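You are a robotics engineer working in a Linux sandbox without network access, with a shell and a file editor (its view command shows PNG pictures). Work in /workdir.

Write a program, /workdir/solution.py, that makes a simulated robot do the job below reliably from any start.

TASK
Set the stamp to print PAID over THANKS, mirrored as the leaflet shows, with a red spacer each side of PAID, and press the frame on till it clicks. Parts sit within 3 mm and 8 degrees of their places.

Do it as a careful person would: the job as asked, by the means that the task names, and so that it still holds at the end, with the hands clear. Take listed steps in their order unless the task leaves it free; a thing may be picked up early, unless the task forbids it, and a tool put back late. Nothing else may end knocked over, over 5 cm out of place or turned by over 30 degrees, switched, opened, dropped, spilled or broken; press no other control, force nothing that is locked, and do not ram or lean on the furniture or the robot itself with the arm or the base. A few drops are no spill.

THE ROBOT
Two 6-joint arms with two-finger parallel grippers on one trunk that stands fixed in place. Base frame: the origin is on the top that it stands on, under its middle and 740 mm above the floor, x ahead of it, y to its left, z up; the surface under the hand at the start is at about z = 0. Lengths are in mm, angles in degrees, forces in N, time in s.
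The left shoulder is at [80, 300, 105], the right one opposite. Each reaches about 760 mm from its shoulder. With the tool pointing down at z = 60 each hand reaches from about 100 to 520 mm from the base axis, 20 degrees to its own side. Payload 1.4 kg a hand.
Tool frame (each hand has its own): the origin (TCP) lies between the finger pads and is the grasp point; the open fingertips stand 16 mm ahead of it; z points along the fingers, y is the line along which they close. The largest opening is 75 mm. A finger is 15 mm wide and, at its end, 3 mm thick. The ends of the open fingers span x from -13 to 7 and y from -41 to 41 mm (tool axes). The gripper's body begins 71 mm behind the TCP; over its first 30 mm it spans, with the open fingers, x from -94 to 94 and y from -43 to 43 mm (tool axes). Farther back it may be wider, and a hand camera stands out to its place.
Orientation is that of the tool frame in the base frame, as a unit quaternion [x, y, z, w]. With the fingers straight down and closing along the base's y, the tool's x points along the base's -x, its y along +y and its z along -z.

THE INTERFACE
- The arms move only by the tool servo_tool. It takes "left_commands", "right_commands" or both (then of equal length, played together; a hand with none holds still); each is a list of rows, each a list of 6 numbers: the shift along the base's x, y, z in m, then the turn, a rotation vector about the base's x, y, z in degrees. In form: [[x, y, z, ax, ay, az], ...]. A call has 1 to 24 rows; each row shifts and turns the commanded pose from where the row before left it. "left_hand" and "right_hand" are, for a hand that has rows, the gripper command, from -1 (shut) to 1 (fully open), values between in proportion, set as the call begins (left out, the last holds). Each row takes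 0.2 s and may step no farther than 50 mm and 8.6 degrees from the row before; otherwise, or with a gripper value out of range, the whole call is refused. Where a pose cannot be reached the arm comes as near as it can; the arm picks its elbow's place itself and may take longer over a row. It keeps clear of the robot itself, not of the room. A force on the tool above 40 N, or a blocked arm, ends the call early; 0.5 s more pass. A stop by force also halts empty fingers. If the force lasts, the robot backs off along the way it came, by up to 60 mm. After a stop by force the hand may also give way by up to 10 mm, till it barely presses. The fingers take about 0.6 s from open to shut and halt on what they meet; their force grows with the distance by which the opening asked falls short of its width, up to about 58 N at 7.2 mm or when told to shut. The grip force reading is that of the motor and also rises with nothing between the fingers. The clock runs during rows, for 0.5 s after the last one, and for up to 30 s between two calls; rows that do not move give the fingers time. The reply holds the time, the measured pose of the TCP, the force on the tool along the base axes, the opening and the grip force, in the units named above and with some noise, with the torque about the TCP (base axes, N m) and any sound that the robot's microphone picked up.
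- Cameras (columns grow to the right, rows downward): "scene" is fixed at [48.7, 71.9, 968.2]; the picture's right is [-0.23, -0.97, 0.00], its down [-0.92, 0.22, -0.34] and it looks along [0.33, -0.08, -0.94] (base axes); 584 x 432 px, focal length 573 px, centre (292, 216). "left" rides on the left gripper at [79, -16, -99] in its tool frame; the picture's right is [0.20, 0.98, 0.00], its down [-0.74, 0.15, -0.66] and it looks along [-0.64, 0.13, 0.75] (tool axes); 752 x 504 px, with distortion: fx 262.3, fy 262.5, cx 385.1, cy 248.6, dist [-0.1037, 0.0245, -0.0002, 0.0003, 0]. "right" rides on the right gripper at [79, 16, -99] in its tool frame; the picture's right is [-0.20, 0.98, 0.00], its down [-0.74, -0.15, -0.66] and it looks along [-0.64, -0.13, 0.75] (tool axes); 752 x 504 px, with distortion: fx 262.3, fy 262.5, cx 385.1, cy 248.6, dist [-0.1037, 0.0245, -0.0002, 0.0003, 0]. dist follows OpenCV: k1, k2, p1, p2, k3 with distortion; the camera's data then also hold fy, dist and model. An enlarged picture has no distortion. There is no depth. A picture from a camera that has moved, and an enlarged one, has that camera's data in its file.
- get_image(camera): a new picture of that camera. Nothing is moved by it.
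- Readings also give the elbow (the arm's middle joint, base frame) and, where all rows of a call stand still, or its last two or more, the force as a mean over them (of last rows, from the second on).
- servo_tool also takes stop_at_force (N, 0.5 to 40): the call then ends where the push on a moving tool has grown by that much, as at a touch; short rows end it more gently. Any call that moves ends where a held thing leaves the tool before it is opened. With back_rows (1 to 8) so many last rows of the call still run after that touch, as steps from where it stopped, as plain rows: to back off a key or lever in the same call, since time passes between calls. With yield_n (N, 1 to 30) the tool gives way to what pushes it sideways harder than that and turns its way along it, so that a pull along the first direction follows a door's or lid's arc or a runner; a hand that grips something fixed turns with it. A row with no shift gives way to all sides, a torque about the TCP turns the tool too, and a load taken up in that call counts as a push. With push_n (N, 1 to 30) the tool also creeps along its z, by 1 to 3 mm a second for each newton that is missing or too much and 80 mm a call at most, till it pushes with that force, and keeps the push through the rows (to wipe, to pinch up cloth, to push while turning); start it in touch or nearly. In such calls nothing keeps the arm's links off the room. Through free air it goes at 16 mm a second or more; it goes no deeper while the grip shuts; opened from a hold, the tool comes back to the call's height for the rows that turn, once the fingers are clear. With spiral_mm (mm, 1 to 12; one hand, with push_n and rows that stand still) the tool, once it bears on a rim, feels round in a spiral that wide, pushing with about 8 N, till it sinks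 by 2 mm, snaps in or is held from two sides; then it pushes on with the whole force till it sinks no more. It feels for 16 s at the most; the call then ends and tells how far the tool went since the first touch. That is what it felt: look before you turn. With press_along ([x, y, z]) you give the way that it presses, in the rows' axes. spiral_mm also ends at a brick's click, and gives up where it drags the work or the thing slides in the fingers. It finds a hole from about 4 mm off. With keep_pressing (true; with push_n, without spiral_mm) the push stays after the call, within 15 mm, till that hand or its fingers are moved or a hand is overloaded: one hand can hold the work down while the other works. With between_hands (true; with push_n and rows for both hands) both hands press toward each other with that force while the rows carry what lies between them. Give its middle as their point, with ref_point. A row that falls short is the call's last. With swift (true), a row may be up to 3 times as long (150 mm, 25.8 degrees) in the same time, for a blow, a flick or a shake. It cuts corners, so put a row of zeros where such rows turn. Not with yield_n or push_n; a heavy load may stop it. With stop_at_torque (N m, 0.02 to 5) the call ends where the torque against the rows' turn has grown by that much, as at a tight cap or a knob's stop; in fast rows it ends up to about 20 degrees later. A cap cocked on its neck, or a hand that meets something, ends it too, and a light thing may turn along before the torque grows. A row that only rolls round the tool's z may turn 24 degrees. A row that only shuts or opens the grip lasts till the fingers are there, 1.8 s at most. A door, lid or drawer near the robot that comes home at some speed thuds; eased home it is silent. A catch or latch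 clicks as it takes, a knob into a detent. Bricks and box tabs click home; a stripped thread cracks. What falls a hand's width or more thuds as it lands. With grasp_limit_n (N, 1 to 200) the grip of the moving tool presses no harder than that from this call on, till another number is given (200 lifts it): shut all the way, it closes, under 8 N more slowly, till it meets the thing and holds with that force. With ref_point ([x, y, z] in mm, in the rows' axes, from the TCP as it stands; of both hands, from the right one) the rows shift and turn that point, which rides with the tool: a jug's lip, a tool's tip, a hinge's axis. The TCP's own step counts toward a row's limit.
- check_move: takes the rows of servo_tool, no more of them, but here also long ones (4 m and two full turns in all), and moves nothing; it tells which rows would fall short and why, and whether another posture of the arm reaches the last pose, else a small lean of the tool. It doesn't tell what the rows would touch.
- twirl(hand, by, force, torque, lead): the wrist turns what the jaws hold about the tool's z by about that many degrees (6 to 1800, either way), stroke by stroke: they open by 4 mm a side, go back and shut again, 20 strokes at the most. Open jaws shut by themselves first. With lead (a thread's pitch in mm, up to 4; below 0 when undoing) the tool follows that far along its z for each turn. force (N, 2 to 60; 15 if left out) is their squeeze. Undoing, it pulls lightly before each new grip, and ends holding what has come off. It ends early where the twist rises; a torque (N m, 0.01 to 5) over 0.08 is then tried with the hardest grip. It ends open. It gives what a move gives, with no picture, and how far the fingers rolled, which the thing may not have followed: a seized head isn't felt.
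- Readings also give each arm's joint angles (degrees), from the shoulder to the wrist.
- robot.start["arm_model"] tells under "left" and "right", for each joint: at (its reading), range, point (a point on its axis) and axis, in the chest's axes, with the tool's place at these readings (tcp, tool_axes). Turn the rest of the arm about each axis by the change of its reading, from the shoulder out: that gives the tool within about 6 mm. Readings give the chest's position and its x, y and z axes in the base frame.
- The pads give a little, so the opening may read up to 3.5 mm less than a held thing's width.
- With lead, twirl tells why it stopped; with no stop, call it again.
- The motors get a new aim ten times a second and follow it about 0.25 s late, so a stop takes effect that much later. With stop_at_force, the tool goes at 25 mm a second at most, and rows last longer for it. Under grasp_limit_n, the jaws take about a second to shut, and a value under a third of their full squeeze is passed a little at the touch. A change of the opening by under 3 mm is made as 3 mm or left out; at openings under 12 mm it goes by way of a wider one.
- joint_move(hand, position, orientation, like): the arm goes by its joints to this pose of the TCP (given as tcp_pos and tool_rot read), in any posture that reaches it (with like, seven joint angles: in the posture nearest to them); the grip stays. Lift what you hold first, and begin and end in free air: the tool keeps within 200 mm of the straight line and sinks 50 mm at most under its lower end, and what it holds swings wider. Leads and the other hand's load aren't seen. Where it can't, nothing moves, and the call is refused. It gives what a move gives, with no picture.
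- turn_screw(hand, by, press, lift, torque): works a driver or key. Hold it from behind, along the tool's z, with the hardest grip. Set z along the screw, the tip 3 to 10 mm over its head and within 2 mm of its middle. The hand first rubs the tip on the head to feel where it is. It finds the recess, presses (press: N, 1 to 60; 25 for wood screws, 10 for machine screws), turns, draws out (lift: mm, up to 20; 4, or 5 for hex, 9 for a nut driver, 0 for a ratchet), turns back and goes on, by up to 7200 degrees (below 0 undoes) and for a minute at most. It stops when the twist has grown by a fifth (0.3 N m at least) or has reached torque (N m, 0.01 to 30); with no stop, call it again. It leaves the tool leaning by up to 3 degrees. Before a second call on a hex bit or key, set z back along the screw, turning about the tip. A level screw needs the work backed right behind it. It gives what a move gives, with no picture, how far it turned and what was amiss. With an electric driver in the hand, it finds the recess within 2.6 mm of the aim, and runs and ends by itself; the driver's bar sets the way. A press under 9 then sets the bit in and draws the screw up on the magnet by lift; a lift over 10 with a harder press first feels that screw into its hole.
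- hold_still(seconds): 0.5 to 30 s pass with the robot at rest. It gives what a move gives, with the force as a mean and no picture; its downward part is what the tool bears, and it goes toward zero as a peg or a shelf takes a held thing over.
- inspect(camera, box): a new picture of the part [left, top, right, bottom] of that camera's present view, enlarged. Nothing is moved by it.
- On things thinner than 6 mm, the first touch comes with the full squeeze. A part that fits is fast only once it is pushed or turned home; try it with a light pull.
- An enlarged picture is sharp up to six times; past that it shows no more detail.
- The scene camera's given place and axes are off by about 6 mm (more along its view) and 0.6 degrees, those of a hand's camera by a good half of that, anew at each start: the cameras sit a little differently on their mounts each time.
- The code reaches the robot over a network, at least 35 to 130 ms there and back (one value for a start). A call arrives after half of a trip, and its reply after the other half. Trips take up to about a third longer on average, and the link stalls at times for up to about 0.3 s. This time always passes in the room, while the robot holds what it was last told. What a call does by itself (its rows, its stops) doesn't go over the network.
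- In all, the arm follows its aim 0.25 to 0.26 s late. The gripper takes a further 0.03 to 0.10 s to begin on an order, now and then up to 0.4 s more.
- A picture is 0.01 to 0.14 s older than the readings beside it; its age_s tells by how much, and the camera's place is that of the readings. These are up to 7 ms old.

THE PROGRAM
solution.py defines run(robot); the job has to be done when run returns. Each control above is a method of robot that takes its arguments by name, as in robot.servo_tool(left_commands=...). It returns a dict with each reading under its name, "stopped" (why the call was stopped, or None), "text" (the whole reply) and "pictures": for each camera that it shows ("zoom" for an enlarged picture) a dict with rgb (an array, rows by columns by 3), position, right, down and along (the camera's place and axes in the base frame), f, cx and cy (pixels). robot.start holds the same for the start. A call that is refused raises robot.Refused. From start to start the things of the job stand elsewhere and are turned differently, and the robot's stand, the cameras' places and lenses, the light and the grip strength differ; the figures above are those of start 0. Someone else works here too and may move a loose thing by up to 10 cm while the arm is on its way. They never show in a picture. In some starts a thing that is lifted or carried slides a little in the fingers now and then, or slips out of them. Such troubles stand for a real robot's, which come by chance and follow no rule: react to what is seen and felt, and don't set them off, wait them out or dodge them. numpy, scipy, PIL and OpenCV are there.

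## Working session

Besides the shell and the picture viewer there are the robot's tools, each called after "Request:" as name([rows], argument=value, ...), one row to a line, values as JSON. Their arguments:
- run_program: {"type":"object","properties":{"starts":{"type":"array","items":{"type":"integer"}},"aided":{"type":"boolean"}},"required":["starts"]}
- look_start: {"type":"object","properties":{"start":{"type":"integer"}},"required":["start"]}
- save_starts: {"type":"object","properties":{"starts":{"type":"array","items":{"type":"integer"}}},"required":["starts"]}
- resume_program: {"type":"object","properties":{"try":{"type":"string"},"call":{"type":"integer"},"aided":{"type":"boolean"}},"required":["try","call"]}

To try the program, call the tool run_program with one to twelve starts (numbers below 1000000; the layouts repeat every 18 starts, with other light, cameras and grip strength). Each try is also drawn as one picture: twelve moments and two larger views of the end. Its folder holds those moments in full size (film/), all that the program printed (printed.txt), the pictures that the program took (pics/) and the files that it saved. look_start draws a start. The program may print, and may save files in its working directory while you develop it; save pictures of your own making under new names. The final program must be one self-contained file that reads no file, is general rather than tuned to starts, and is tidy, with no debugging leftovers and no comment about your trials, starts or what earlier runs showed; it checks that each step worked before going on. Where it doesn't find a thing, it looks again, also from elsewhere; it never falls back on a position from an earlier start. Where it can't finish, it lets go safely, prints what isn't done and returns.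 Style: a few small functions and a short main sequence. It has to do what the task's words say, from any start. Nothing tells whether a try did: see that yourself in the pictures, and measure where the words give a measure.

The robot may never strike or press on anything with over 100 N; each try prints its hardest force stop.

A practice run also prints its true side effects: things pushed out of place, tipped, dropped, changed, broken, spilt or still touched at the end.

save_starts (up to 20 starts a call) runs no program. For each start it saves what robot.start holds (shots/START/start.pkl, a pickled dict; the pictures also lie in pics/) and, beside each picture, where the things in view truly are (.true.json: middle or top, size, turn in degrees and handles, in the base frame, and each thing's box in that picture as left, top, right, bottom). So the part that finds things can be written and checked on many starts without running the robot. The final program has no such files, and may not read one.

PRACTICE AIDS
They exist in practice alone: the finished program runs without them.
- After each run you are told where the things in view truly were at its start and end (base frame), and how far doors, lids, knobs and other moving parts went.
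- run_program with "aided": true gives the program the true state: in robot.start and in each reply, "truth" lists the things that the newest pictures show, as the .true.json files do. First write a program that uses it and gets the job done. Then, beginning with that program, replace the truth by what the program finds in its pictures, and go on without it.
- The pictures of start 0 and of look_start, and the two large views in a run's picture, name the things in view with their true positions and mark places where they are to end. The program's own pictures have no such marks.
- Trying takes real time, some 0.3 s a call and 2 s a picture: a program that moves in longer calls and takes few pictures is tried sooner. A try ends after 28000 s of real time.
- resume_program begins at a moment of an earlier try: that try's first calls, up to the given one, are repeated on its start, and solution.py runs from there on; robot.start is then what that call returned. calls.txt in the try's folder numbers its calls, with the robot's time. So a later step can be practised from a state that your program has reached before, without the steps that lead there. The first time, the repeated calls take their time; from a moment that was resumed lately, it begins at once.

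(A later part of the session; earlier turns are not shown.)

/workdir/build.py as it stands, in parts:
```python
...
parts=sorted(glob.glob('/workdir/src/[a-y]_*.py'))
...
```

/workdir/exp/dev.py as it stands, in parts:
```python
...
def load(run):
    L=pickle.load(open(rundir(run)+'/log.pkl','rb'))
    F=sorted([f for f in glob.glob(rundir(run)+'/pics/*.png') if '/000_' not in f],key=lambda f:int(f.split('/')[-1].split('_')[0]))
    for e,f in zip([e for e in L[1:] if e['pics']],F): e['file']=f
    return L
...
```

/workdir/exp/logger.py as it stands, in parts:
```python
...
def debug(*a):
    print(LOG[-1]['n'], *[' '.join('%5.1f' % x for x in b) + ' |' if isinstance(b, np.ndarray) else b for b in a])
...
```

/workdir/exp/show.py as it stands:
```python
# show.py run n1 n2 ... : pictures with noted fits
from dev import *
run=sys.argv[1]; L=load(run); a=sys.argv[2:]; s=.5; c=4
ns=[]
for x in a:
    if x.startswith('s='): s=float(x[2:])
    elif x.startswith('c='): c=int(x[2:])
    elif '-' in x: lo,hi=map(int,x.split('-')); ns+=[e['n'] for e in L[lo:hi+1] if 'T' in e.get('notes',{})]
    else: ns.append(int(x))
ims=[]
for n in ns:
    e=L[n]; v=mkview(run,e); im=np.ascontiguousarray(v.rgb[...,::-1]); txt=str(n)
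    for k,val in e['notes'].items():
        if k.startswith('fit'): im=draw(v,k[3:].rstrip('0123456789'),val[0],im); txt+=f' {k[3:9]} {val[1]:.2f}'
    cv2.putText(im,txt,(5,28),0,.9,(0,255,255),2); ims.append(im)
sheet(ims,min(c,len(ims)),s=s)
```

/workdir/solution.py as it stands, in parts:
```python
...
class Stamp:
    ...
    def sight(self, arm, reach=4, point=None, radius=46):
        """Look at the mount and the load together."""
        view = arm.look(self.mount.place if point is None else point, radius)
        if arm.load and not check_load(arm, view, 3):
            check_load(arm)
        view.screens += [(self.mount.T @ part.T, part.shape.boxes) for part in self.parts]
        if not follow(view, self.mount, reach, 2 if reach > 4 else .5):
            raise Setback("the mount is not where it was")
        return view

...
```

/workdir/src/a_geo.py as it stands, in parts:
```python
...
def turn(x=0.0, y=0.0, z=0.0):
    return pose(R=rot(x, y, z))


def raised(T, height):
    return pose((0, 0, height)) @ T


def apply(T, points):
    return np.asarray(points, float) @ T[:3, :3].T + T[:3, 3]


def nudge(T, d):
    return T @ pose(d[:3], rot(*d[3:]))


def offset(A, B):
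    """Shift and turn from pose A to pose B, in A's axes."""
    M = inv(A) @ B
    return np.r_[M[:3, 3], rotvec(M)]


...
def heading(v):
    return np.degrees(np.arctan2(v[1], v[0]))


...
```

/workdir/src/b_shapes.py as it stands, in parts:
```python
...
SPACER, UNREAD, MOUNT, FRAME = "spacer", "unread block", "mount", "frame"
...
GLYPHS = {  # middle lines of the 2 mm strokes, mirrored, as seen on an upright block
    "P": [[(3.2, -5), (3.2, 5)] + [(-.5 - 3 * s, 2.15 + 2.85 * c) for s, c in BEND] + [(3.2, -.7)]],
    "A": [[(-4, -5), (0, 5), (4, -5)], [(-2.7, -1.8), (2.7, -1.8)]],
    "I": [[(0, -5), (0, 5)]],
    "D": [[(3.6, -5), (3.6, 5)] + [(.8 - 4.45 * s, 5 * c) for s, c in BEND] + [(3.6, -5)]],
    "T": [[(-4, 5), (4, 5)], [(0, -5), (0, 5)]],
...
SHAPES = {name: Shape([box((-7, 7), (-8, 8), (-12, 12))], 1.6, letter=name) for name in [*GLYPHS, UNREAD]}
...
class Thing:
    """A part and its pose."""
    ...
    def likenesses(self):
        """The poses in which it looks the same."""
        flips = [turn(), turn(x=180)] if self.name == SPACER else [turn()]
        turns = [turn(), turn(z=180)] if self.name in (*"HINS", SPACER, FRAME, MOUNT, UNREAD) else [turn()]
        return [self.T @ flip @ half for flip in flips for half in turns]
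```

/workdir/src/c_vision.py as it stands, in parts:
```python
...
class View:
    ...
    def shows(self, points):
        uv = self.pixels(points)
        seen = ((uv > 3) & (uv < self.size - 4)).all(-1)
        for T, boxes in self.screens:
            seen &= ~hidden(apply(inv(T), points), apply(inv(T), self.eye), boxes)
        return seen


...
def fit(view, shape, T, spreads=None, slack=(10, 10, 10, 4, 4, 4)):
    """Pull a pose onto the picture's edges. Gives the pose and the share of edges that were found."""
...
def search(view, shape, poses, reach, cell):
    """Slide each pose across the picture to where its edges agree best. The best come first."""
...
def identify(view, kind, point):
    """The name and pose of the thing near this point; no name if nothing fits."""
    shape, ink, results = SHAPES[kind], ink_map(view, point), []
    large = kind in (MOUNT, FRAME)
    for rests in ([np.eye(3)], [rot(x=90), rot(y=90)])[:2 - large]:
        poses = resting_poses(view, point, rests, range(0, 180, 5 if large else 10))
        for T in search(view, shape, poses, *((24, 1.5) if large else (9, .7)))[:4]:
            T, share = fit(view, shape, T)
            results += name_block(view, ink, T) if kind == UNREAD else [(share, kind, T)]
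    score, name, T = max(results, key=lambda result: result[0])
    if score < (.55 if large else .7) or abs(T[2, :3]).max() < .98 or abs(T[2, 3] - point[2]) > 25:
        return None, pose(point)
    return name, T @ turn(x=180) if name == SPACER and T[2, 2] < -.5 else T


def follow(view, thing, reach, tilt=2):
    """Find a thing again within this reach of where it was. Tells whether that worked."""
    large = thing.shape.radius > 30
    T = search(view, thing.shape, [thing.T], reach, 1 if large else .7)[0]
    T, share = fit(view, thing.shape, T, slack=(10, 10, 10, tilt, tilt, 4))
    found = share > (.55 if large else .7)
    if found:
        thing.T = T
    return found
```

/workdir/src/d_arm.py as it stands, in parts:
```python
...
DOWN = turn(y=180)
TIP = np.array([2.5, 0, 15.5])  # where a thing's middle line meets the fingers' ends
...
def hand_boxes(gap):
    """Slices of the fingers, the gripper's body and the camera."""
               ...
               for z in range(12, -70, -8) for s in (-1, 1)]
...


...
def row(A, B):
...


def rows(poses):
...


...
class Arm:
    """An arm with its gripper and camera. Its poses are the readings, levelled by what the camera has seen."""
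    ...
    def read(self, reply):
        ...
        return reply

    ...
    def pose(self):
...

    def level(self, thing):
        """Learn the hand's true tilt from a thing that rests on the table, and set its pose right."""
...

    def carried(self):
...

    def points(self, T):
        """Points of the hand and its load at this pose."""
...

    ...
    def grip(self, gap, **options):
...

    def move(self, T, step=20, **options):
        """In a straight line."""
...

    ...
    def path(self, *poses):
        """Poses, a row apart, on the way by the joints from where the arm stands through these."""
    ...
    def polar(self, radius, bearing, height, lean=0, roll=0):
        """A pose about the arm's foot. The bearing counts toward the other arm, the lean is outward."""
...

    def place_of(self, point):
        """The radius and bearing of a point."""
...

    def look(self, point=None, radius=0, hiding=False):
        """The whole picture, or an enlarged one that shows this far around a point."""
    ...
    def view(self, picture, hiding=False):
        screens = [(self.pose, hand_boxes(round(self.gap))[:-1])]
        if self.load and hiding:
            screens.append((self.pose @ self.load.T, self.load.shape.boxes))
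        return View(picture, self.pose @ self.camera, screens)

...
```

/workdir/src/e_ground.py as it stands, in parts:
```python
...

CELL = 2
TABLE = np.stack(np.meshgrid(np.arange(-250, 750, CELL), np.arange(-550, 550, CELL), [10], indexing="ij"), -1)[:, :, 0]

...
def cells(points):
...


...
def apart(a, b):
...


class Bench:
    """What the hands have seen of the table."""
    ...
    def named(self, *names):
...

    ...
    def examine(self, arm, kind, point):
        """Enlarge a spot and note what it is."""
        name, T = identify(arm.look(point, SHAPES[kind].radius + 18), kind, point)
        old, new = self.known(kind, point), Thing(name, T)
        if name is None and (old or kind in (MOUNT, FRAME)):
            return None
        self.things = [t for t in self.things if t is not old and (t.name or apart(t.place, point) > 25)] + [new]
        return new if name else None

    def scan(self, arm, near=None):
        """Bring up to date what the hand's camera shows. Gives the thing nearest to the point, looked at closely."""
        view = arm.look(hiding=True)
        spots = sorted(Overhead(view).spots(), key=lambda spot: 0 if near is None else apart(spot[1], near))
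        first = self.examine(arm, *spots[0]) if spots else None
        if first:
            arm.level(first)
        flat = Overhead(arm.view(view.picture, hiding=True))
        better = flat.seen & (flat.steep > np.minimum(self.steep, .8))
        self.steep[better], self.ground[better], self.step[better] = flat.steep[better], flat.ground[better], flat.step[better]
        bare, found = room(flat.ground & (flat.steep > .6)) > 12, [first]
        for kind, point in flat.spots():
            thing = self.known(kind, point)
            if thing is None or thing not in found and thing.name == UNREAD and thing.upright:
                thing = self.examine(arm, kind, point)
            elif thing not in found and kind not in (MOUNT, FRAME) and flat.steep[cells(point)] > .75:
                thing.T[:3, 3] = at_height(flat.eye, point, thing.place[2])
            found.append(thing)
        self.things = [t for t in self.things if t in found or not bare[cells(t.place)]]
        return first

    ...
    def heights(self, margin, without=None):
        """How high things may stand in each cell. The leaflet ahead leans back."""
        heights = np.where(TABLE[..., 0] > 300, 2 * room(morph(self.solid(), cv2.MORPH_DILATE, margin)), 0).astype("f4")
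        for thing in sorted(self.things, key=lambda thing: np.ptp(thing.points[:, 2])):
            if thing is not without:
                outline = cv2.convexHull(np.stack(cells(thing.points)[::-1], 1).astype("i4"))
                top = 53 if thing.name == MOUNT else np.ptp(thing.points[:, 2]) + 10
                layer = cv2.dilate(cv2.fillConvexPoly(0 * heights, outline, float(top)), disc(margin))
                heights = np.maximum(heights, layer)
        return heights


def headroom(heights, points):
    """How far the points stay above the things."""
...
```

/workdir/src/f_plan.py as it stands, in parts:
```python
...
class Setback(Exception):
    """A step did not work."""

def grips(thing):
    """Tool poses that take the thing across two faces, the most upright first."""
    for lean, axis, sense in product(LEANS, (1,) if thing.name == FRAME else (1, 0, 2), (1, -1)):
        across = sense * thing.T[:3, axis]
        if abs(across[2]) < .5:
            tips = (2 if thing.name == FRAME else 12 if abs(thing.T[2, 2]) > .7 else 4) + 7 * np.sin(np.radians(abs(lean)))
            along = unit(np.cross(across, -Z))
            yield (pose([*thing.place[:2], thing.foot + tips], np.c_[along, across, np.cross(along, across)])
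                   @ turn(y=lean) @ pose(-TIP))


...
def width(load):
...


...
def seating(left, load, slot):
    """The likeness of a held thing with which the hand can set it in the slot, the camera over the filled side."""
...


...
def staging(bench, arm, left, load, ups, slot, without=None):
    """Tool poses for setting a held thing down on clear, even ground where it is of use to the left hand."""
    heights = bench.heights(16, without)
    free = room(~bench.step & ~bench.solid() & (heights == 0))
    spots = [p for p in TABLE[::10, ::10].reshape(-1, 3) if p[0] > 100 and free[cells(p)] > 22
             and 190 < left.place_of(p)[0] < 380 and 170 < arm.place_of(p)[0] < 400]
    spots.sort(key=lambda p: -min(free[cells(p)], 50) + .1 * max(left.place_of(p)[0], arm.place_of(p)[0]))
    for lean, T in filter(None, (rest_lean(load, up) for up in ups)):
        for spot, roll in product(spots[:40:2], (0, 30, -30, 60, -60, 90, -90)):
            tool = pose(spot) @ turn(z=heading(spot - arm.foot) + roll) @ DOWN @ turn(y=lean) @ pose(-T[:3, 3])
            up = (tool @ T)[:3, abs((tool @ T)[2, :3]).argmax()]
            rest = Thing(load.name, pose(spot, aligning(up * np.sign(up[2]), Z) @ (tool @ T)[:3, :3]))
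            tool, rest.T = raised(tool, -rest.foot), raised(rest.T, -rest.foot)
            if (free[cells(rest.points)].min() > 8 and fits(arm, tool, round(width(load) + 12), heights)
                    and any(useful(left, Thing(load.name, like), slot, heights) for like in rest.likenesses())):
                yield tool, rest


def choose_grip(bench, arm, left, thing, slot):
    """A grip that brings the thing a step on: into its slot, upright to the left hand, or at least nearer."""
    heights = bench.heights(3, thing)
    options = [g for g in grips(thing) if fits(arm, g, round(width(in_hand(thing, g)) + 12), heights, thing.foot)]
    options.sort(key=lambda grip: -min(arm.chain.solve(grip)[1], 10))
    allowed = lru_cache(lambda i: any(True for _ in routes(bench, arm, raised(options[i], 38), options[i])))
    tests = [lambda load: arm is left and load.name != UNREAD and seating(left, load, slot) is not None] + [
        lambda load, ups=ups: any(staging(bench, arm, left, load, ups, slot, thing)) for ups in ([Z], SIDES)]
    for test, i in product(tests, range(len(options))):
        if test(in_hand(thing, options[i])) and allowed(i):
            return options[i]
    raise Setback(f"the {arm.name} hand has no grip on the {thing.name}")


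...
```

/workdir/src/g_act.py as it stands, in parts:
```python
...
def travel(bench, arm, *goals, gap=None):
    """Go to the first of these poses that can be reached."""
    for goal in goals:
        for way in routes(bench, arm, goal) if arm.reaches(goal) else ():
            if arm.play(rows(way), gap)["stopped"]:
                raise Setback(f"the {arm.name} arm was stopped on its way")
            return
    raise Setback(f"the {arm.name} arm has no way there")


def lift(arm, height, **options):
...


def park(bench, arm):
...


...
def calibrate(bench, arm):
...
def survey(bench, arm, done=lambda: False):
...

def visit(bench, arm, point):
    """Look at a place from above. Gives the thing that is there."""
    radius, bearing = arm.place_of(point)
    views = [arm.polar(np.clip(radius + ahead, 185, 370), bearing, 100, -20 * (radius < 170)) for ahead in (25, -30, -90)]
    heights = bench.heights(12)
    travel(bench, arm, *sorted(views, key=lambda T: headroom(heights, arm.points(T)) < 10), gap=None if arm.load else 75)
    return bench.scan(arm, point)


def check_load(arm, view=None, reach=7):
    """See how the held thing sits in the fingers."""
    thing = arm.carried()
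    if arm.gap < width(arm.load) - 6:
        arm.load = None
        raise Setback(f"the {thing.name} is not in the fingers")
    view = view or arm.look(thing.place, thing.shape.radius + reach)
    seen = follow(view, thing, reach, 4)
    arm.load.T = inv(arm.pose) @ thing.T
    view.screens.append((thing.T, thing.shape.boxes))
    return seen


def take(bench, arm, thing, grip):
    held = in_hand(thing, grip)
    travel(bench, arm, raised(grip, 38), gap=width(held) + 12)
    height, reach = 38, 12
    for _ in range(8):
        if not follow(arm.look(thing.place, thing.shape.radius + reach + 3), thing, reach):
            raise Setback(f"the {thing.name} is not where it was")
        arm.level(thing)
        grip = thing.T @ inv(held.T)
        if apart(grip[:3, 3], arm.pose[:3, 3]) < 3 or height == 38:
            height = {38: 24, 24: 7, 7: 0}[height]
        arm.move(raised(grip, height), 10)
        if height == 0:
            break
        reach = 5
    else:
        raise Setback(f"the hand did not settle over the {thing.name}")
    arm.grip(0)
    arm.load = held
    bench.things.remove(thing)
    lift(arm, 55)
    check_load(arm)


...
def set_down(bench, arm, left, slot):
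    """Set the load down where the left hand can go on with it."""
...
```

```bash
cd /workdir; head -75 runs/013_start9/printed.txt | sed 's/np.True_/1/g; s/array//g' | cut -c1-900; cd exp; python -c "
from dev import *
from collections import Counter
L=load(13); print(Counter(e['kind'] for e in L)); print([(e['n'],e['stopped']) for e in L if e.get('stopped')])
for e in L[540:551]:
    if e['kind']=='check_move': print(e['text'][:200])"
```

```text
82 things [('A', ([ 356., -162.,   18.]), 1), ('H', ([ 402., -170.,   20.]), 1), ('P', ([ 453., -137.,   21.]), 1), ('E', ([259., -18.,  19.]), 1), ('spacer', ([301., -13.,  19.]), 1), ('A', ([ 267., -129.,   20.]), 1), ('D', ([126., -68.,  12.]), 1), ('S', ([  30., -160.,   13.]), 1), ('K', ([ 286., -169.,   19.]), 1), ('mount', ([282., 190.,  33.]), 1), ('spacer', ([265.,  46.,  18.]), 1), ('N', ([424.,  47.,  18.]), 1), ('I', ([63., 14., 14.]), 1), (None, ([ 16., 208.,  16.]), 1), (None, ([ 69., 202.,  16.]), 1), ('T', ([154.,  35.,  23.]), 1)]
86 take left spacer 264.8  51.4  18.9 | 0.9999999999999999
103 align   1.6  -0.4   1.4   0.1   0.2   1.1 |   1.6   0.9   0.8 |
105 align   0.6  -0.5   0.1  -0.2  -0.1   0.1 |   0.8   0.7   0.3 |
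107 align  -0.2  -0.4   0.7  -0.1  -0.2   0.3 |  -0.1   0.0   1.1 |
109 down   2.1   0.2   8.0   0.2  -0.2   0.3 |  -2.2   0.3  -0.7 |
111 down   5.2   1.2  -1.9  -1.5  -3.6  -1.0 |   0.2   0.6  -0.1 |
113 down   8.5   1.5  -7.7  -1.0  -6.5  -0.7 |   0.7   0.1   2.4 |
115 slide  10.1   1.2 -10.1   1.6 -11.4   0.9 |   1.9   1.7   3.8 | 281.1 187.7  37.7 |
117 slide  11.0   1.2 -10.4   2.1 -13.4   1.6 |   2.2   6.0   6.6 | 280.6 186.2  37.5 |
119 slide  11.8   1.2 -10.1   2.2 -16.3   2.0 |   2.9   8.1   8.1 | 280.2 184.9  37.3 |
122 follow failed spacer 122 0.5
122 end False -11.1  -1.0 -12.1   1.9 -11.3   0.7 |
129 take left D 127.7 -63.6  15.7 | 0.9999999999999999
146 align  -1.0  -0.1   1.0  -0.0   0.3   0.4 |   0.7  -1.3   0.8 |
148 align   2.4  -0.2  -0.1  -0.7  -2.7  -0.4 |   0.4  -1.6   1.5 |
150 align   4.7   0.6  -6.1  -1.0  -4.1  -0.3 |  -0.6  -0.3  -0.5 |
152 align  -3.0  -0.3   3.9   1.0   4.3  -0.0 |  -1.1   0.2   0.1 |
154 align  -0.1  -0.7   2.6   0.5   2.7   1.4 |  -0.5   1.0  -0.8 |
156 align  -2.8   1.2   1.5   1.0   1.3   0.6 |  -0.2  -0.2   0.2 |
158 align   1.4  -0.5  -1.9  -0.9  -1.3  -0.2 |  -0.6   0.6  -1.0 |
160 down   2.7  -1.6   9.1  -0.5  -0.2   0.4 |  -0.2   0.9  -0.3 |
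162 down   5.0   0.5   2.1  -0.1  -3.1   0.5 |  -0.2  -0.2   0.9 |
164 follow failed D 164 0.66
165 down   0.4  -0.1   2.5   0.7   0.1   0.4 |  -0.8   0.7   3.0 |
167 follow failed D 167 0.69
168 slide   0.3  -0.1   2.4   0.8   0.1   0.4 |   1.1   1.7   3.6 | 281.4 189.4  37.2 |
170 follow failed D 170 0.67
171 slide   0.3  -0.1   2.4   0.9   0.0   0.5 |   0.0   1.7   2.9 | 281.4 189.2  37.1 |
174 end True  -0.3   0.0   2.4   2.7   6.4   0.0 |
177 SETBACK the left arm was stopped on its way
184 SETBACK the I is not where it was
191 SETBACK the I is not where it was
199 take right I 116.2 -28.0  14.3 | 0.9999999999999997
246 take left I 100.8  -7.7  15.0 | 0.9999999999999999
272 align   2.1   0.2   2.2  -0.6  -0.6   0.7 |  -0.2   0.7   0.0 |
274 align  -1.0   0.8  -1.4   0.2  -0.8   0.7 |   1.0   0.3   0.3 |
276 align   2.3  -1.4   7.6  -0.7   0.1  -1.5 |  -0.1   0.4   5.6 |
278 align -10.1  -0.4   0.5   1.6  -8.1   1.3 |   0.8   1.4   1.1 |
280 follow failed I 280 0.62
281 follow failed I 281 0.64
281 align  -3.2   0.2  -1.6   0.4   0.2   0.1 |  -0.7   0.1   0.4 |
283 follow failed I 283 0.43
284 follow failed I 284 0.63
284 align  -1.1   0.2  -1.5   0.3   0.5   0.2 |  -0.3  -0.9   0.1 |
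286 follow failed I 286 0.59
287 follow failed I 287 0.6
287 down   1.8  -0.4   8.1   0.0   0.4   0.2 |   0.5  -1.6   1.1 |
289 follow failed I 289 0.57
290 follow failed I 290 0.64
290 down   1.9  -0.4   8.1  -0.1   0.7   0.2 |  -0.9  -0.5   3.7 |
292 follow failed I 292 0.6
293 follow failed I 293 0.61
293 down   1.8  -0.4   8.0  -0.1   0.7   0.1 |  -0.1   1.0  10.0 |
295 follow failed I 295 0.61
296 follow failed I 296 0.62
296 slide   1.7  -0.3   8.0  -0.3   0.7   0.1 |   1.2   0.0   9.9 | 281.0 190.1  37.2 |
298 follow failed I 298 0.69
299 follow failed I 299 0.66
299 slide   1.4  -0.4   7.9  -0.4   0.5   0.2 |  -1.7   2.2  11.4 | 281.2 189.8  36.9 |
301 follow failed I 301 0.62
302 follow failed I 302 0.62
302 slide   1.2  -0.4   7.9  -0.3   0.1   0.2 |   0.4   2.0  10.3 | 281.0 189.4  37.2 |
305 follow failed I 305 0.68
305 end False   0.1  -0.8   5.8  -0.1   0.0   0.3 |
314 take right A 267.0 -126.9  19.6 | 1.0
356 take left A 100.7 -47.7  15.1 | 0.9999999999999996
373 align   0.9  -0.8   2.3  -0.2  -1.3   0.3 |  -0.9   1.0   0.5 |
375 align  -1.7  -3.2  11.2  -0.9  -0.4   0.6 |  -1.6   1.5   8.3 |
377 align  -2.6  -3.6  10.8  -1.5   0.5   0.2 |   0.2   2.2  17.9 |
379 align  -3.2  -4.5  11.9  -0.9   1.7   0.6 |  -1.1   2.6  22.7 |
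381 align  -3.0  -5.0  11.7  -1.3   2.1  -0.1 |  -1.4   5.2  30.8 |
383 align -11.0   0.1  12.8  -2.8   2.6  -2.6 |  -0.3   0.3   4.6 |
385 align -10.3  -0.6  11.4  -1.2   2.7  -1.1 |  -3.4   1.0  12.4 |
387 down  -8.7  -0.8  24.6  -0.6   2.5  -0.6 |  -1.2   0.1  17.5 |
Counter({'servo_tool': 240, 'inspect': 195, 'check_move': 158, 'get_image': 28, 'start': 1})
[(177, "stopped in row 18 (left hand): the arm was blocked (arm near the robot's body); the commanded pose is now the measured one"), (382, 'stopped in row 1 (left hand): the force on the tool passed its limit at 41 N (the readings are from after the stop); the commanded pose is now the measured one'), (392, 'stopped in row 1 (left hand): the force on the tool passed its limit at 40 N (the readings are from after the stop); the commanded pose is now the measured one')]
right hand would fall short: row 20, 21, 22 (row 20: the arm would meet the robot's body; short by 12.0 mm and 4.0 degrees; no clear posture reaches the last pose from here; it does with the tool turn
right hand would fall short: row 20, 21, 22, 23, 24 (row 20: the arm would meet the robot's body; short by 21.0 mm and 6.0 degrees; no clear posture reaches the last pose from here; it does with the t
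right hand would fall short: row 20, 21, 22, 23, 24 (row 20: the arm would meet the robot's body; short by 24.0 mm and 7.0 degrees; no clear posture reaches the last pose from here; it does with the t
right hand would fall short: row 19, 20, 21 (row 19: the arm would meet the robot's body; short by 12.0 mm and 4.0 degrees; no clear posture reaches the last pose from here; it does with the tool turn
right hand would fall short: row 20, 21, 22 (row 20: the arm would meet the robot's body; short by 12.0 mm and 4.0 degrees; no clear posture reaches the last pose from here; it does with the tool turn
right hand would fall short: row 20, 21, 22, 23, 24 (row 20: the arm would meet the robot's body; short by 21.0 mm and 6.0 degrees; no clear posture reaches the last pose from here; it does with the t
right hand would fall short: row 20, 21, 22, 23, 24 (row 20: the arm would meet the robot's body; short by 24.0 mm and 7.0 degrees; no clear posture reaches the last pose from here; it does with the t
right hand would fall short: row 19, 20, 21 (row 19: the arm would meet the robot's body; short by 12.0 mm and 4.0 degrees; no clear posture reaches the last pose from here; it does with the tool turn
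right hand would fall short: row 20, 21, 22 (row 20: the arm would meet the robot's body; short by 12.0 mm and 4.0 degrees; no clear posture reaches the last pose from here; it does with the tool turn
right hand would fall short: row 20, 21, 22, 23, 24 (row 20: the arm would meet the robot's body; short by 21.0 mm and 6.0 degrees; no clear posture reaches the last pose from here; it does with the t
right hand would fall short: row 20, 21, 22, 23, 24 (row 20: the arm would meet the robot's body; short by 24.0 mm and 7.0 degrees; no clear posture reaches the last pose from here; it does with the t
```

```bash
cd /workdir/exp; python show.py 13 95 100 105 107 109 111 113 122 146 148 150 154 162 171 174 272 278 290 305 535 s=.5
```

```text
Traceback (most recent call last):
  File "/workdir/exp/show.py", line 12, in <module>
    e=L[n]; v=mkview(run,e); im=np.ascontiguousarray(v.rgb[...,::-1]); txt=str(n)
              ~~~~~~^^^^^^^
  File "/workdir/exp/dev.py", line 17, in mkview
    p=pic(run,e); v=View(p,e['notes']['T'],e['notes']['screens']); v.rgb=p['rgb']; return v
  File "/workdir/exp/dev.py", line 15, in pic
    (c,p),=e['pics'].items(); f=e['file']; return dict(p,rgb=np.ascontiguousarray(cv2.imread(f)[...,::-1]))
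    ^^^^^^
ValueError: not enough values to unpack (expected 1, got 0)
```

View /workdir/pics/m.png

```text
The path /workdir/pics/m.png does not exist. Please provide a valid path.
```

```bash
cd /workdir/exp; python - <<'E'
s=open('show.py').read()
s=s.replace("    else: ns.append(int(x))","    else: ns.append(max(e['n'] for e in L[:int(x)+1] if e['pics']))")
open('show.py','w').write(s)
E
python show.py 13 95 100 105 107 109 111 113 122 146 148 150 154 162 171 174 272 278 290 305 535 s=.5
```

```text
(no output)
```

View /workdir/pics/m.png

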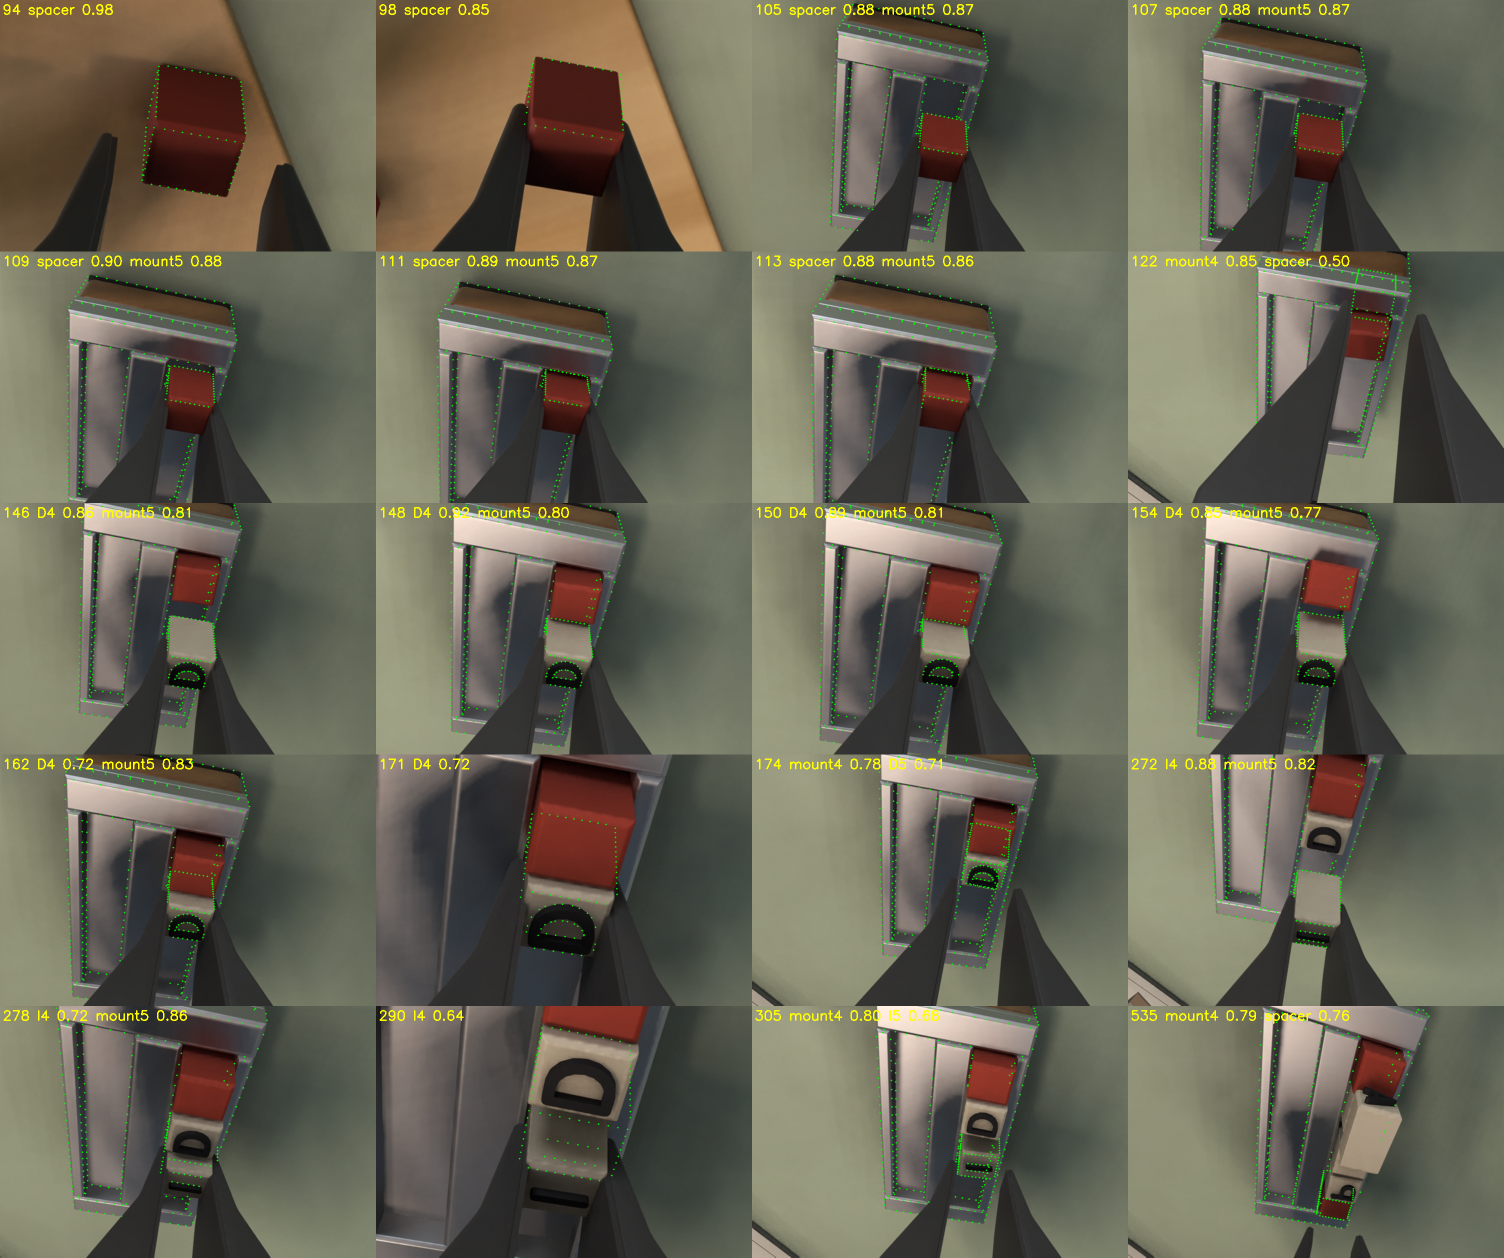

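```bash
cd /workdir/exp; cat > c2.py <<'E'
from dev import *
L=load(sys.argv[1]); 
for lo,hi in [map(int,a.split('-')) for a in sys.argv[2:]]:
  for e in L[lo:hi]:
    n=e.get('notes',{})
    if e['kind']=='servo_tool' and 'left_hand' in e['args']: print(e['n'],'gap',e['left_finger_gap'],e['left_finger_force'])
    for k,v in n.items():
        if k.startswith('fit') and 'mount' not in k: print(e['n'],k,offset(DOWN,inv(n['tool'])@v[0])*[-1,1,-1,1,1,1],round(v[1],2), int(e['pics']['zoom']['f']))
  print()
E
python c2.py 13 92-108 135-149 255-275 362-374 452-466 495-511; python show.py 13 183 184 190 191 s=.6 c=2
```

```text
92 fitspacer4 [  1.42  -0.25  41.35  -0.21   0.16 179.89] 0.98 1537
94 fitspacer4 [  3.11  -0.14  27.27   1.23   0.09 179.81] 0.98 1549
96 gap 14.1 52.8
98 fitspacer4 [   3.28    0.33   16.77    0.59    3.83 -178.83] 0.85 1554
101 fitspacer4 [ 3.35  0.32 16.9   1.35  0.68  0.39] 0.89 680
103 fitspacer4 [ 3.47  0.35 16.69  1.52  0.51  0.55] 0.88 773
105 fitspacer4 [ 3.38  0.34 16.81  1.4   0.57  0.39] 0.88 773
107 fitspacer4 [ 3.58  0.32 16.5   1.54  0.54  0.86] 0.88 773

135 fitD4 [ 1.64  0.33 40.56 -0.25  0.62  0.39] 0.77 1543
137 fitD4 [ 3.8  -1.11 25.26 -1.75  0.2  -1.27] 0.92 1496
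139 gap 14.1 53.2
141 fitD4 [ 2.79  0.36 15.48 -0.08  0.13  1.18] 0.83 1482
144 fitD4 [ 2.39  0.54 16.29  0.18  1.08  1.1 ] 0.84 645
146 fitD4 [ 2.65  0.5  15.86  0.34  0.76  1.32] 0.86 773
148 fitD4 [ 0.73  0.91 17.59  0.21 -1.84  0.53] 0.92 769

257 gap 28.2 0.0
258 fitI4 [ 6.25  2.85 51.72  0.54 11.51 -0.23] 0.91 1275
260 fitI4 [ 6.88  0.48 43.01 -0.23 11.96  0.24] 0.92 1534
262 fitI4 [ 4.25  0.08 24.3   0.21 12.56  0.3 ] 0.92 1479
264 gap 14.1 52.6
266 fitI4 [ 2.5   0.24 16.21  1.76 12.68  1.78] 0.89 1495
270 fitI4 [ 2.08  0.31 17.05  1.61 13.76  1.97] 0.87 594
272 fitI4 [ 2.25  0.29 16.76  1.62 13.56  2.09] 0.88 768
274 fitI4 [ 2.26  0.28 16.73  1.58 13.6   2.28] 0.87 762

362 fitA4 [ 1.7  -0.34 39.02 -0.01  0.02  0.15] 0.91 1544
364 fitA4 [ 3.11  0.27 26.64 -0.02  0.76  0.19] 0.92 1496
366 gap 14.1 53.0
368 fitA4 [ 2.28  0.34 14.28  2.04 -0.25  1.65] 0.83 1482
371 fitA4 [ 1.5   0.57 15.66  0.6   1.32  0.81] 0.84 572
373 fitA4 [ 1.64  0.47 15.26  0.74  0.68  0.94] 0.84 774

453 fitP4 [ 2.6   0.48 24.62  0.56 -0.24 -0.17] 0.9 1493
455 gap 14.1 52.8
457 fitP4 [ 1.94  0.69 16.14  0.46  1.16  0.97] 0.89 1482
461 fitP4 [ 2.09  0.61 16.06  0.53  1.58  1.2 ] 0.88 542
463 fitP4 [ 2.24  0.55 15.66  0.46  1.22  1.31] 0.9 773
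465 fitP4 [ 2.26  0.54 15.64  0.47  1.2   1.25] 0.9 770

495 fitspacer4 [   7.85    0.4    41.12  -18.73   -0.11 -178.54] 0.98 1534
497 fitspacer4 [   6.13   -0.95   31.07  -19.59   -0.57 -178.75] 0.98 1544
499 gap 14.1 53.1
501 fitspacer4 [   2.33    0.24   18.04  -18.82    4.64 -176.79] 0.86 1553
504 fitspacer4 [ 0.2   0.78 21.5   2.95 14.88  2.6 ] 0.95 479
506 fitspacer4 [ 1.43  0.47 19.53  3.19 14.02  2.48] 0.91 793
508 fitspacer4 [ 1.39  0.47 19.58  3.18 14.21  2.6 ] 0.93 779
510 fitspacer4 [ 1.45  0.32 19.5   1.77 14.15  1.28] 0.94 779
```

View /workdir/pics/m.png

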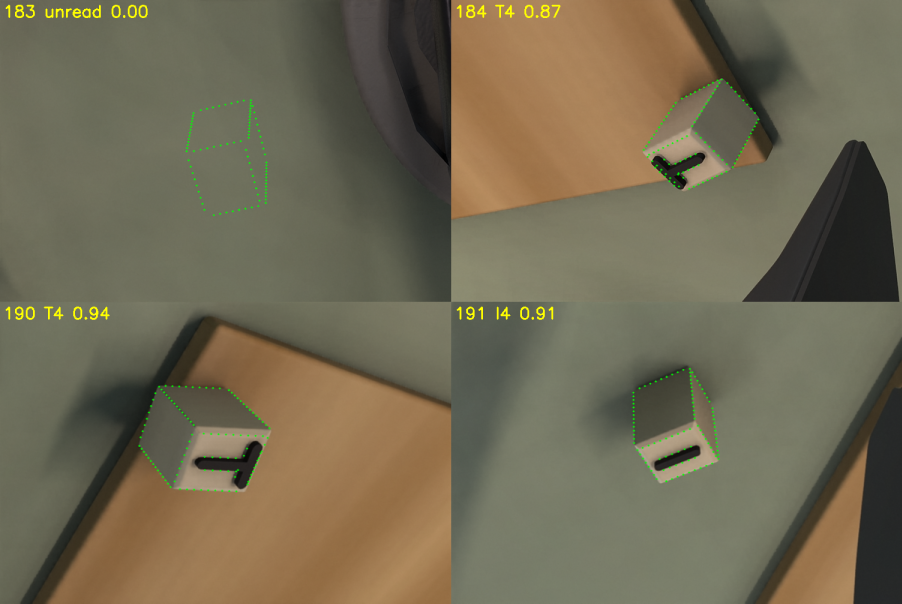

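```bash
cd /workdir; python - <<'E'
s=open('src/c_vision.py').read()
a=s.index('def follow(')
s=s[:a]+'''def follow(view, thing, reach, slack=(10, 10, 10, 2, 2, 4)):
    """Find a thing again within this reach of where it was. Tells whether that worked."""
    large = thing.shape.radius > 30
    T = search(view, thing.shape, [thing.T], reach, 1 if large else .7)[0]
    T, share = fit(view, thing.shape, T, slack=slack)
    found = share > (.45 if large else .68)
    if found:
        thing.T = T
    return found
'''
s=s.replace("score < (.55 if large else .7)","score < (.48 if large else .7)")
open('src/c_vision.py','w').write(s)

s=open('src/e_ground.py').read()
s=s.replace('''        for thing in sorted(self.things, key=lambda thing: np.ptp(thing.points[:, 2])):
''','''        heights[norm(TABLE[..., :2], axis=2) < TRUNK + margin] = 999
        for thing in self.things:
''').replace("CELL = 2\n","CELL, TRUNK = 2, 34\n")
s=s.replace('''        self.things = [t for t in self.things if t is not old and (t.name or apart(t.place, point) > 25)] + [new]
''','''        stale = [old] + self.named(*{name} & {MOUNT, FRAME}) + [t for t in self.named(None) if apart(t.place, point) < 25]
        self.things = [thing for thing in self.things if thing not in stale] + [new]
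''')
s=s.replace("if t in found or not bare[cells(t.place)]]","if t in found or t.name == MOUNT or not bare[cells(t.place)]]")
open('src/e_ground.py','w').write(s)

s=open('src/d_arm.py').read()
s=s.replace("screens = [(self.pose, hand_boxes(round(self.gap))[:-1])]","screens = [(self.pose, hand_boxes(round(self.gap + 2 * bool(self.load)))[:-1])]")
open('src/d_arm.py','w').write(s)

s=open('src/f_plan.py').read()
s=s.replace('''def grips(thing):''','''class OutOfReach(Setback):
    """This arm cannot do the step."""


def grips(thing):''')
s=s.replace('''            tips = (2 if thing.name == FRAME else 12 if abs(thing.T[2, 2]) > .7 else 4) + 7 * np.sin(np.radians(abs(lean)))
''','''            standing = thing.name != FRAME and abs(thing.T[2, 2]) > .7
            tips = (12 if standing else 2 if thing.name == FRAME else 4) + 7 * np.sin(np.radians(abs(lean)))
''').replace('''@ turn(y=lean) @ pose(-TIP))''','''@ pose((standing * np.clip(lean / 6, -4, 0), 0, 0)) @ turn(y=lean) @ pose(-TIP))''')
s=s.replace('''raise Setback(f"the {arm.name} hand has no grip''','''raise OutOfReach(f"the {arm.name} hand has no grip''')
s=s.replace("if p[0] > 100 and","if p[0] > 120 and")
open('src/f_plan.py','w').write(s)

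s=open('src/g_act.py').read()
s=s.replace('''raise Setback(f"the {arm.name} arm has no way there")''','''raise OutOfReach(f"the {arm.name} arm has no way there")''')
a=s.index('def visit('); b=s.index('def take(')
s=s[:a]+'''def visit(bench, arm, point):
    """Look at a place from close by. Gives the thing that is nearest to it."""
    bearing, heights = heading(point - arm.foot), bench.heights(12)
    views = [pose([*point[:2], 15]) @ turn(z=bearing + roll) @ DOWN @ turn(y=lean) @ pose((-ahead, 0, -85))
             for ahead, lean in ((30, 0), (30, 20), (-25, 0), (-25, -15), (-90, -15), (-160, 0))
             for roll in (0, 45, -45, 90, -90)]
    views = [T for T in views if headroom(heights, arm.points(T)) > 10 and arm.place_of(T[:3, 3])[0] > 140]
    travel(bench, arm, *views, gap=None if arm.load else 75)
    return bench.scan(arm, point)


def approach(bench, arm, thing):
    """Look closely at a thing, which may have been moved. Gives it as it is now."""
    names = (thing.name, UNREAD) if thing.name != UNREAD else (*GLYPHS, UNREAD)
    seen = visit(bench, arm, thing.place)
    if not (seen and seen.name in names and apart(seen.place, thing.place) < 120) and thing in bench.things:
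        seen = bench.examine(arm, thing.name if thing.name in (MOUNT, FRAME, SPACER) else UNREAD, thing.place)
        if seen:
            arm.level(seen)
        elif thing.name != MOUNT:
            thing.name = None
    if not (seen and seen.name in names):
        raise Setback(f"the {names[0]} is not where it was")
    return seen


def check_load(arm):
    """See how the held thing sits in the fingers: it can slide, and turn about the line of the grip."""
    thing = arm.carried()
    if arm.gap < width(arm.load) - 6:
        arm.load = None
        raise Setback(f"the {thing.name} is not in the fingers")
    slack = np.r_[3, 3, 3, .1 + 6 * abs(arm.load.T[1, :3]).round()]
    seen = follow(arm.look(thing.place, thing.shape.radius + 7), thing, 7, slack)
    debug("load", offset(arm.carried().T, thing.T), seen)
    arm.load.T = inv(arm.pose) @ thing.T
    return seen


'''+s[b:]
s=s.replace('''    arm.grip(0)
    arm.load = held
''','''    arm.grip(0)
    held.T[[0, 2], 3] = apply(inv(arm.pose), thing.place)[[0, 2]]
    arm.load = held
''')
open('src/g_act.py','w').write(s)
E
cat > src/h_stamp.py <<'E'


# ---------------------------------------------------------------- the stamp

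ROWS = ((15.5, (SPACER, *"DIAP", SPACER)), (-15.5, "SKNAHT"))  # as seen from above, left to right
DEPTH = 9.2


def slots():
    """Each block's name, its pose in the mount's axes and its play on the open side."""
    for y, names in ROWS:
        for i, name in enumerate(names):
            yield name, pose((14 * i - 35.9, y, SHAPES[name].size[2] / 2 - DEPTH)), min(5, .9 + 14 * (5 - i))


class Stamp:
    """The mount and the parts in it, which are posed in the mount's axes."""

    def __init__(self, bench, arm):
        self.bench, self.arm, self.parts = bench, arm, []
        self.lengthwise = bench.named(MOUNT)[0].place - arm.foot

    @property
    def mount(self):
        mount = self.bench.named(MOUNT)[0]
        mount.T = max(mount.likenesses(), key=lambda T: T[:3, 0] @ self.lengthwise)
        self.lengthwise = mount.T[:3, 0]
        return mount

    def sight(self, reach=4):
        """Look at the mount past the fingers and what they hold."""
        arm, mount = self.arm, self.mount
        close = reach < 5 and arm.load and arm.load.name != FRAME
        view = arm.look(*((apply(arm.carried().T, (0, 0, -12)), 48) if close else (mount.place, 58 + reach)), hiding=True)
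        view.screens += [(mount.T @ part.T, part.shape.boxes) for part in self.parts]
        tilt = 2 if reach > 4 else .2
        if not follow(view, mount, reach, (10, 10, 10, tilt, tilt, 4)):
            raise Setback("the mount is not where it was")
        return view

    def miss(self, slot):
        """Where the load is, seen from a pose in the mount's axes."""
        return offset(self.mount.T @ slot, self.arm.carried().T)

    def shift(self, by):
        """Move the hand along the mount's axes, and look."""
        self.arm.move(pose(self.mount.T[:3, :3] @ by) @ self.arm.pose, 3)
        return self.sight()

    def hover(self, slot):
        """Bring the load high over its slot, and see just where both are."""
        arm = self.arm
        travel(self.bench, arm, raised(self.mount.T @ slot @ inv(arm.load.T), 42))
        arm.move(raised(self.mount.T @ slot @ inv(arm.load.T), 40))
        check_load(arm)
        self.sight(12)
        arm.level(self.mount)

    def align(self, slot, tolerance):
        """Bring the load to a pose in the mount's axes."""
        arm, gain = self.arm, 1
        for _ in range(6):
            arm.move(nudge(arm.carried().T, gain * offset(arm.carried().T, self.mount.T @ slot)) @ inv(arm.load.T), 8)
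            self.sight()
            debug("align", self.miss(slot), arm.force)
            if (abs(self.miss(slot)) < tolerance).all():
                return
            if self.miss(slot)[2] > 6:
                raise Setback(f"the {arm.load.name} is held up above its place")
            gain = .75

    def find(self, view, part):
        """How far a part that is in the mount seems to be from its pose. A raised one seems to lie along the row."""
        seen = Thing(part.name, self.mount.T @ part.T)
        view.screens = view.screens[:1] + [(self.mount.T @ p.T, p.shape.boxes) for p in self.parts if p is not part]
        view.screens.append((self.mount.T, self.mount.shape.boxes))
        return offset(self.mount.T @ part.T, seen.T) if follow(view, seen, 5, (10, 10, .05, .2, .2, 4)) else np.full(6, 99.)


def seat(stamp, slot, play):
    """Lower the held block into the channel beside its neighbour, and slide it up against it."""
    arm, beside = stamp.arm, slot @ pose((play, 0, 0))
    stamp.hover(beside)
    along_row = .6 if play < 2 else 3
    if play < 2:
        stamp.align(raised(beside, 29), (along_row, 1, 3, 2, 2, 1.5))
    stamp.align(raised(beside, 13), (along_row + .3, .8, 2.5, 2, 2, 1.5))
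    stamp.shift((0, 0, 2 - stamp.miss(slot)[2]))
    debug("down", stamp.miss(slot), arm.force)
    if stamp.miss(slot)[2] > 5.5:
        raise Setback(f"the {arm.load.name} did not enter the channel")
    for _ in range(3):
        before = stamp.miss(slot)
        stamp.shift((-before[0] - .7 if play > 2 else 0, 0, .5 - before[2]))
        debug("slide", stamp.miss(slot), arm.force, stamp.mount.place)
        if play < 2 or stamp.miss(slot)[0] < .3 or stamp.miss(slot)[0] > before[0] - .3:
            break
    part = Thing(arm.load.name, slot)
    arm.grip(22)
    arm.load = None
    stamp.parts.append(part)
    lift(arm, 24)
    arm.grip(45)
    debug("end", stamp.find(stamp.sight(6), part))
    lift(arm, 20)
E
cat > src/z_main.py <<'E'


# ---------------------------------------------------------------- the job


def look_for(bench, arms, *names):
    """Survey the table anew till such a thing shows."""
    for arm in arms:
        if not bench.named(*names):
            park(bench, arms[arm is arms[0]])
            survey(bench, arm, lambda: bench.named(*names))
    if not bench.named(*names):
        raise Setback(f"no {names[0]} is in sight")


def pick_up(bench, arms, name, slot, swap):
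    """Take the part, or else a block that has to be stood up to be read."""
    left, right = arms
    look_for(bench, arms, name, *[UNREAD] * (name in GLYPHS))
    thing = min(bench.named(name) or bench.named(UNREAD), key=lambda t: (not t.upright, left.place_of(t.place)[0]))
    arm = arms[(left.place_of(thing.place)[0] > max(410, right.place_of(thing.place)[0])) != swap]
    park(bench, arms[arm is left])
    thing = approach(bench, arm, thing)
    debug("take", arm.name, thing.name, thing.place, round(thing.T[2, 2], 2))
    if thing.name in (name, UNREAD):
        take(bench, arm, thing, choose_grip(bench, arm, left, thing, slot))


def install(bench, arms, stamp, name, slot, finish):
    """Get a part to the left hand, by way of the table if need be, and put it in. Tells whether that worked."""
    left, swap, misses = arms[0], False, 0
    for _ in range(24):
        place, holder = stamp.mount.T @ slot, next((arm for arm in arms if arm.load), None)
        ready = seating(left, left.load, place) if left.load and left.load.name == name and misses < 3 else None
        try:
            if ready is not None:
                left.load.T, misses = ready, misses + 1
                if misses > 1:
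                    approach(bench, left, stamp.mount)
                finish()
                return True
            if holder:
                set_down(bench, holder, left, place)
                swap, misses = False, 0
            else:
                pick_up(bench, arms, name, place, swap)
        except Setback as setback:
            swap ^= isinstance(setback, OutOfReach)
            for arm in arms:
                if arm.pose[2, 3] < 85:
                    lift(arm, 40)
    return False


def run(robot):
    arms, bench = [Arm(robot, name) for name in ("left", "right")], Bench()
    for arm in arms:
        arm.play(rows(arm.path(arm.polar(210, -15, 125))))
    for arm in arms[::-1]:
        calibrate(bench, arm)
        survey(bench, arm)
        park(bench, arm)
    debug("things", *[f"{t.name}{t.place.round().astype(int).tolist()}{'' if t.upright else '*'}" for t in bench.things])
    stamp = Stamp(bench, arms[0])
    for name, slot, play in slots():
        if not install(bench, arms, stamp, name, slot, lambda: seat(stamp, slot, play)):
            return
    park(bench, arms[0])
E
python build.py; cd exp; python - <<'E'
from dev import *
L=load(13)
for e in L[335:352]:
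    if e['kind']=='servo_tool' and 'right_commands' in e['args']: print(e['n'],np.sum(e['args']['right_commands'],0)[2]*1000,e['right_tcp_pos'],e['right_ft_force'],e['right_finger_gap'])
E
```

```text
1199 lines
335 -37.55248347805903 [111.0, -28.0, 68.4] [0.1, -0.5, 0.4] 14.1
336 -14.770881721179848 [109.6, -29.1, 53.3] [-0.1, 2.2, 0.1] 14.1
337 -3.0 [109.2, -28.1, 50.0] [0.1, 0.5, 0.1] 14.1
338 -3.0 [109.3, -28.1, 47.9] [0.5, 1.1, 0.4] 14.1
339 -3.0 [108.8, -28.3, 44.4] [0.0, -1.0, 0.7] 14.1
340 -3.0 [109.4, -27.4, 40.9] [0.2, -0.3, 0.9] 14.1
341 -3.0 [109.1, -27.9, 38.5] [0.1, 0.3, 1.2] 14.1
342 -3.0 [108.9, -28.3, 35.5] [0.4, 0.4, 0.0] 14.1
343 -3.0 [109.0, -28.7, 32.3] [-0.1, -0.3, -0.6] 14.1
344 -3.0 [109.0, -27.7, 29.7] [-0.2, 2.0, 1.5] 14.1
345 -3.0 [108.5, -27.6, 28.5] [0.2, -1.1, 2.7] 14.1
346 -3.0 [109.0, -27.8, 28.5] [-0.1, 0.7, 5.5] 14.1
347 2.0 [109.2, -28.0, 28.6] [0.0, 0.5, 3.1] 14.1
348 0.0 [108.5, -29.0, 25.7] [0.2, 0.8, 0.8] 28.2
349 45.0 [108.7, -29.2, 66.0] [0.5, 1.0, -0.2] 28.2
351 59.12819898600513 [263.4, -352.8, 126.5] [0.6, 0.4, -0.6] 28.2
```

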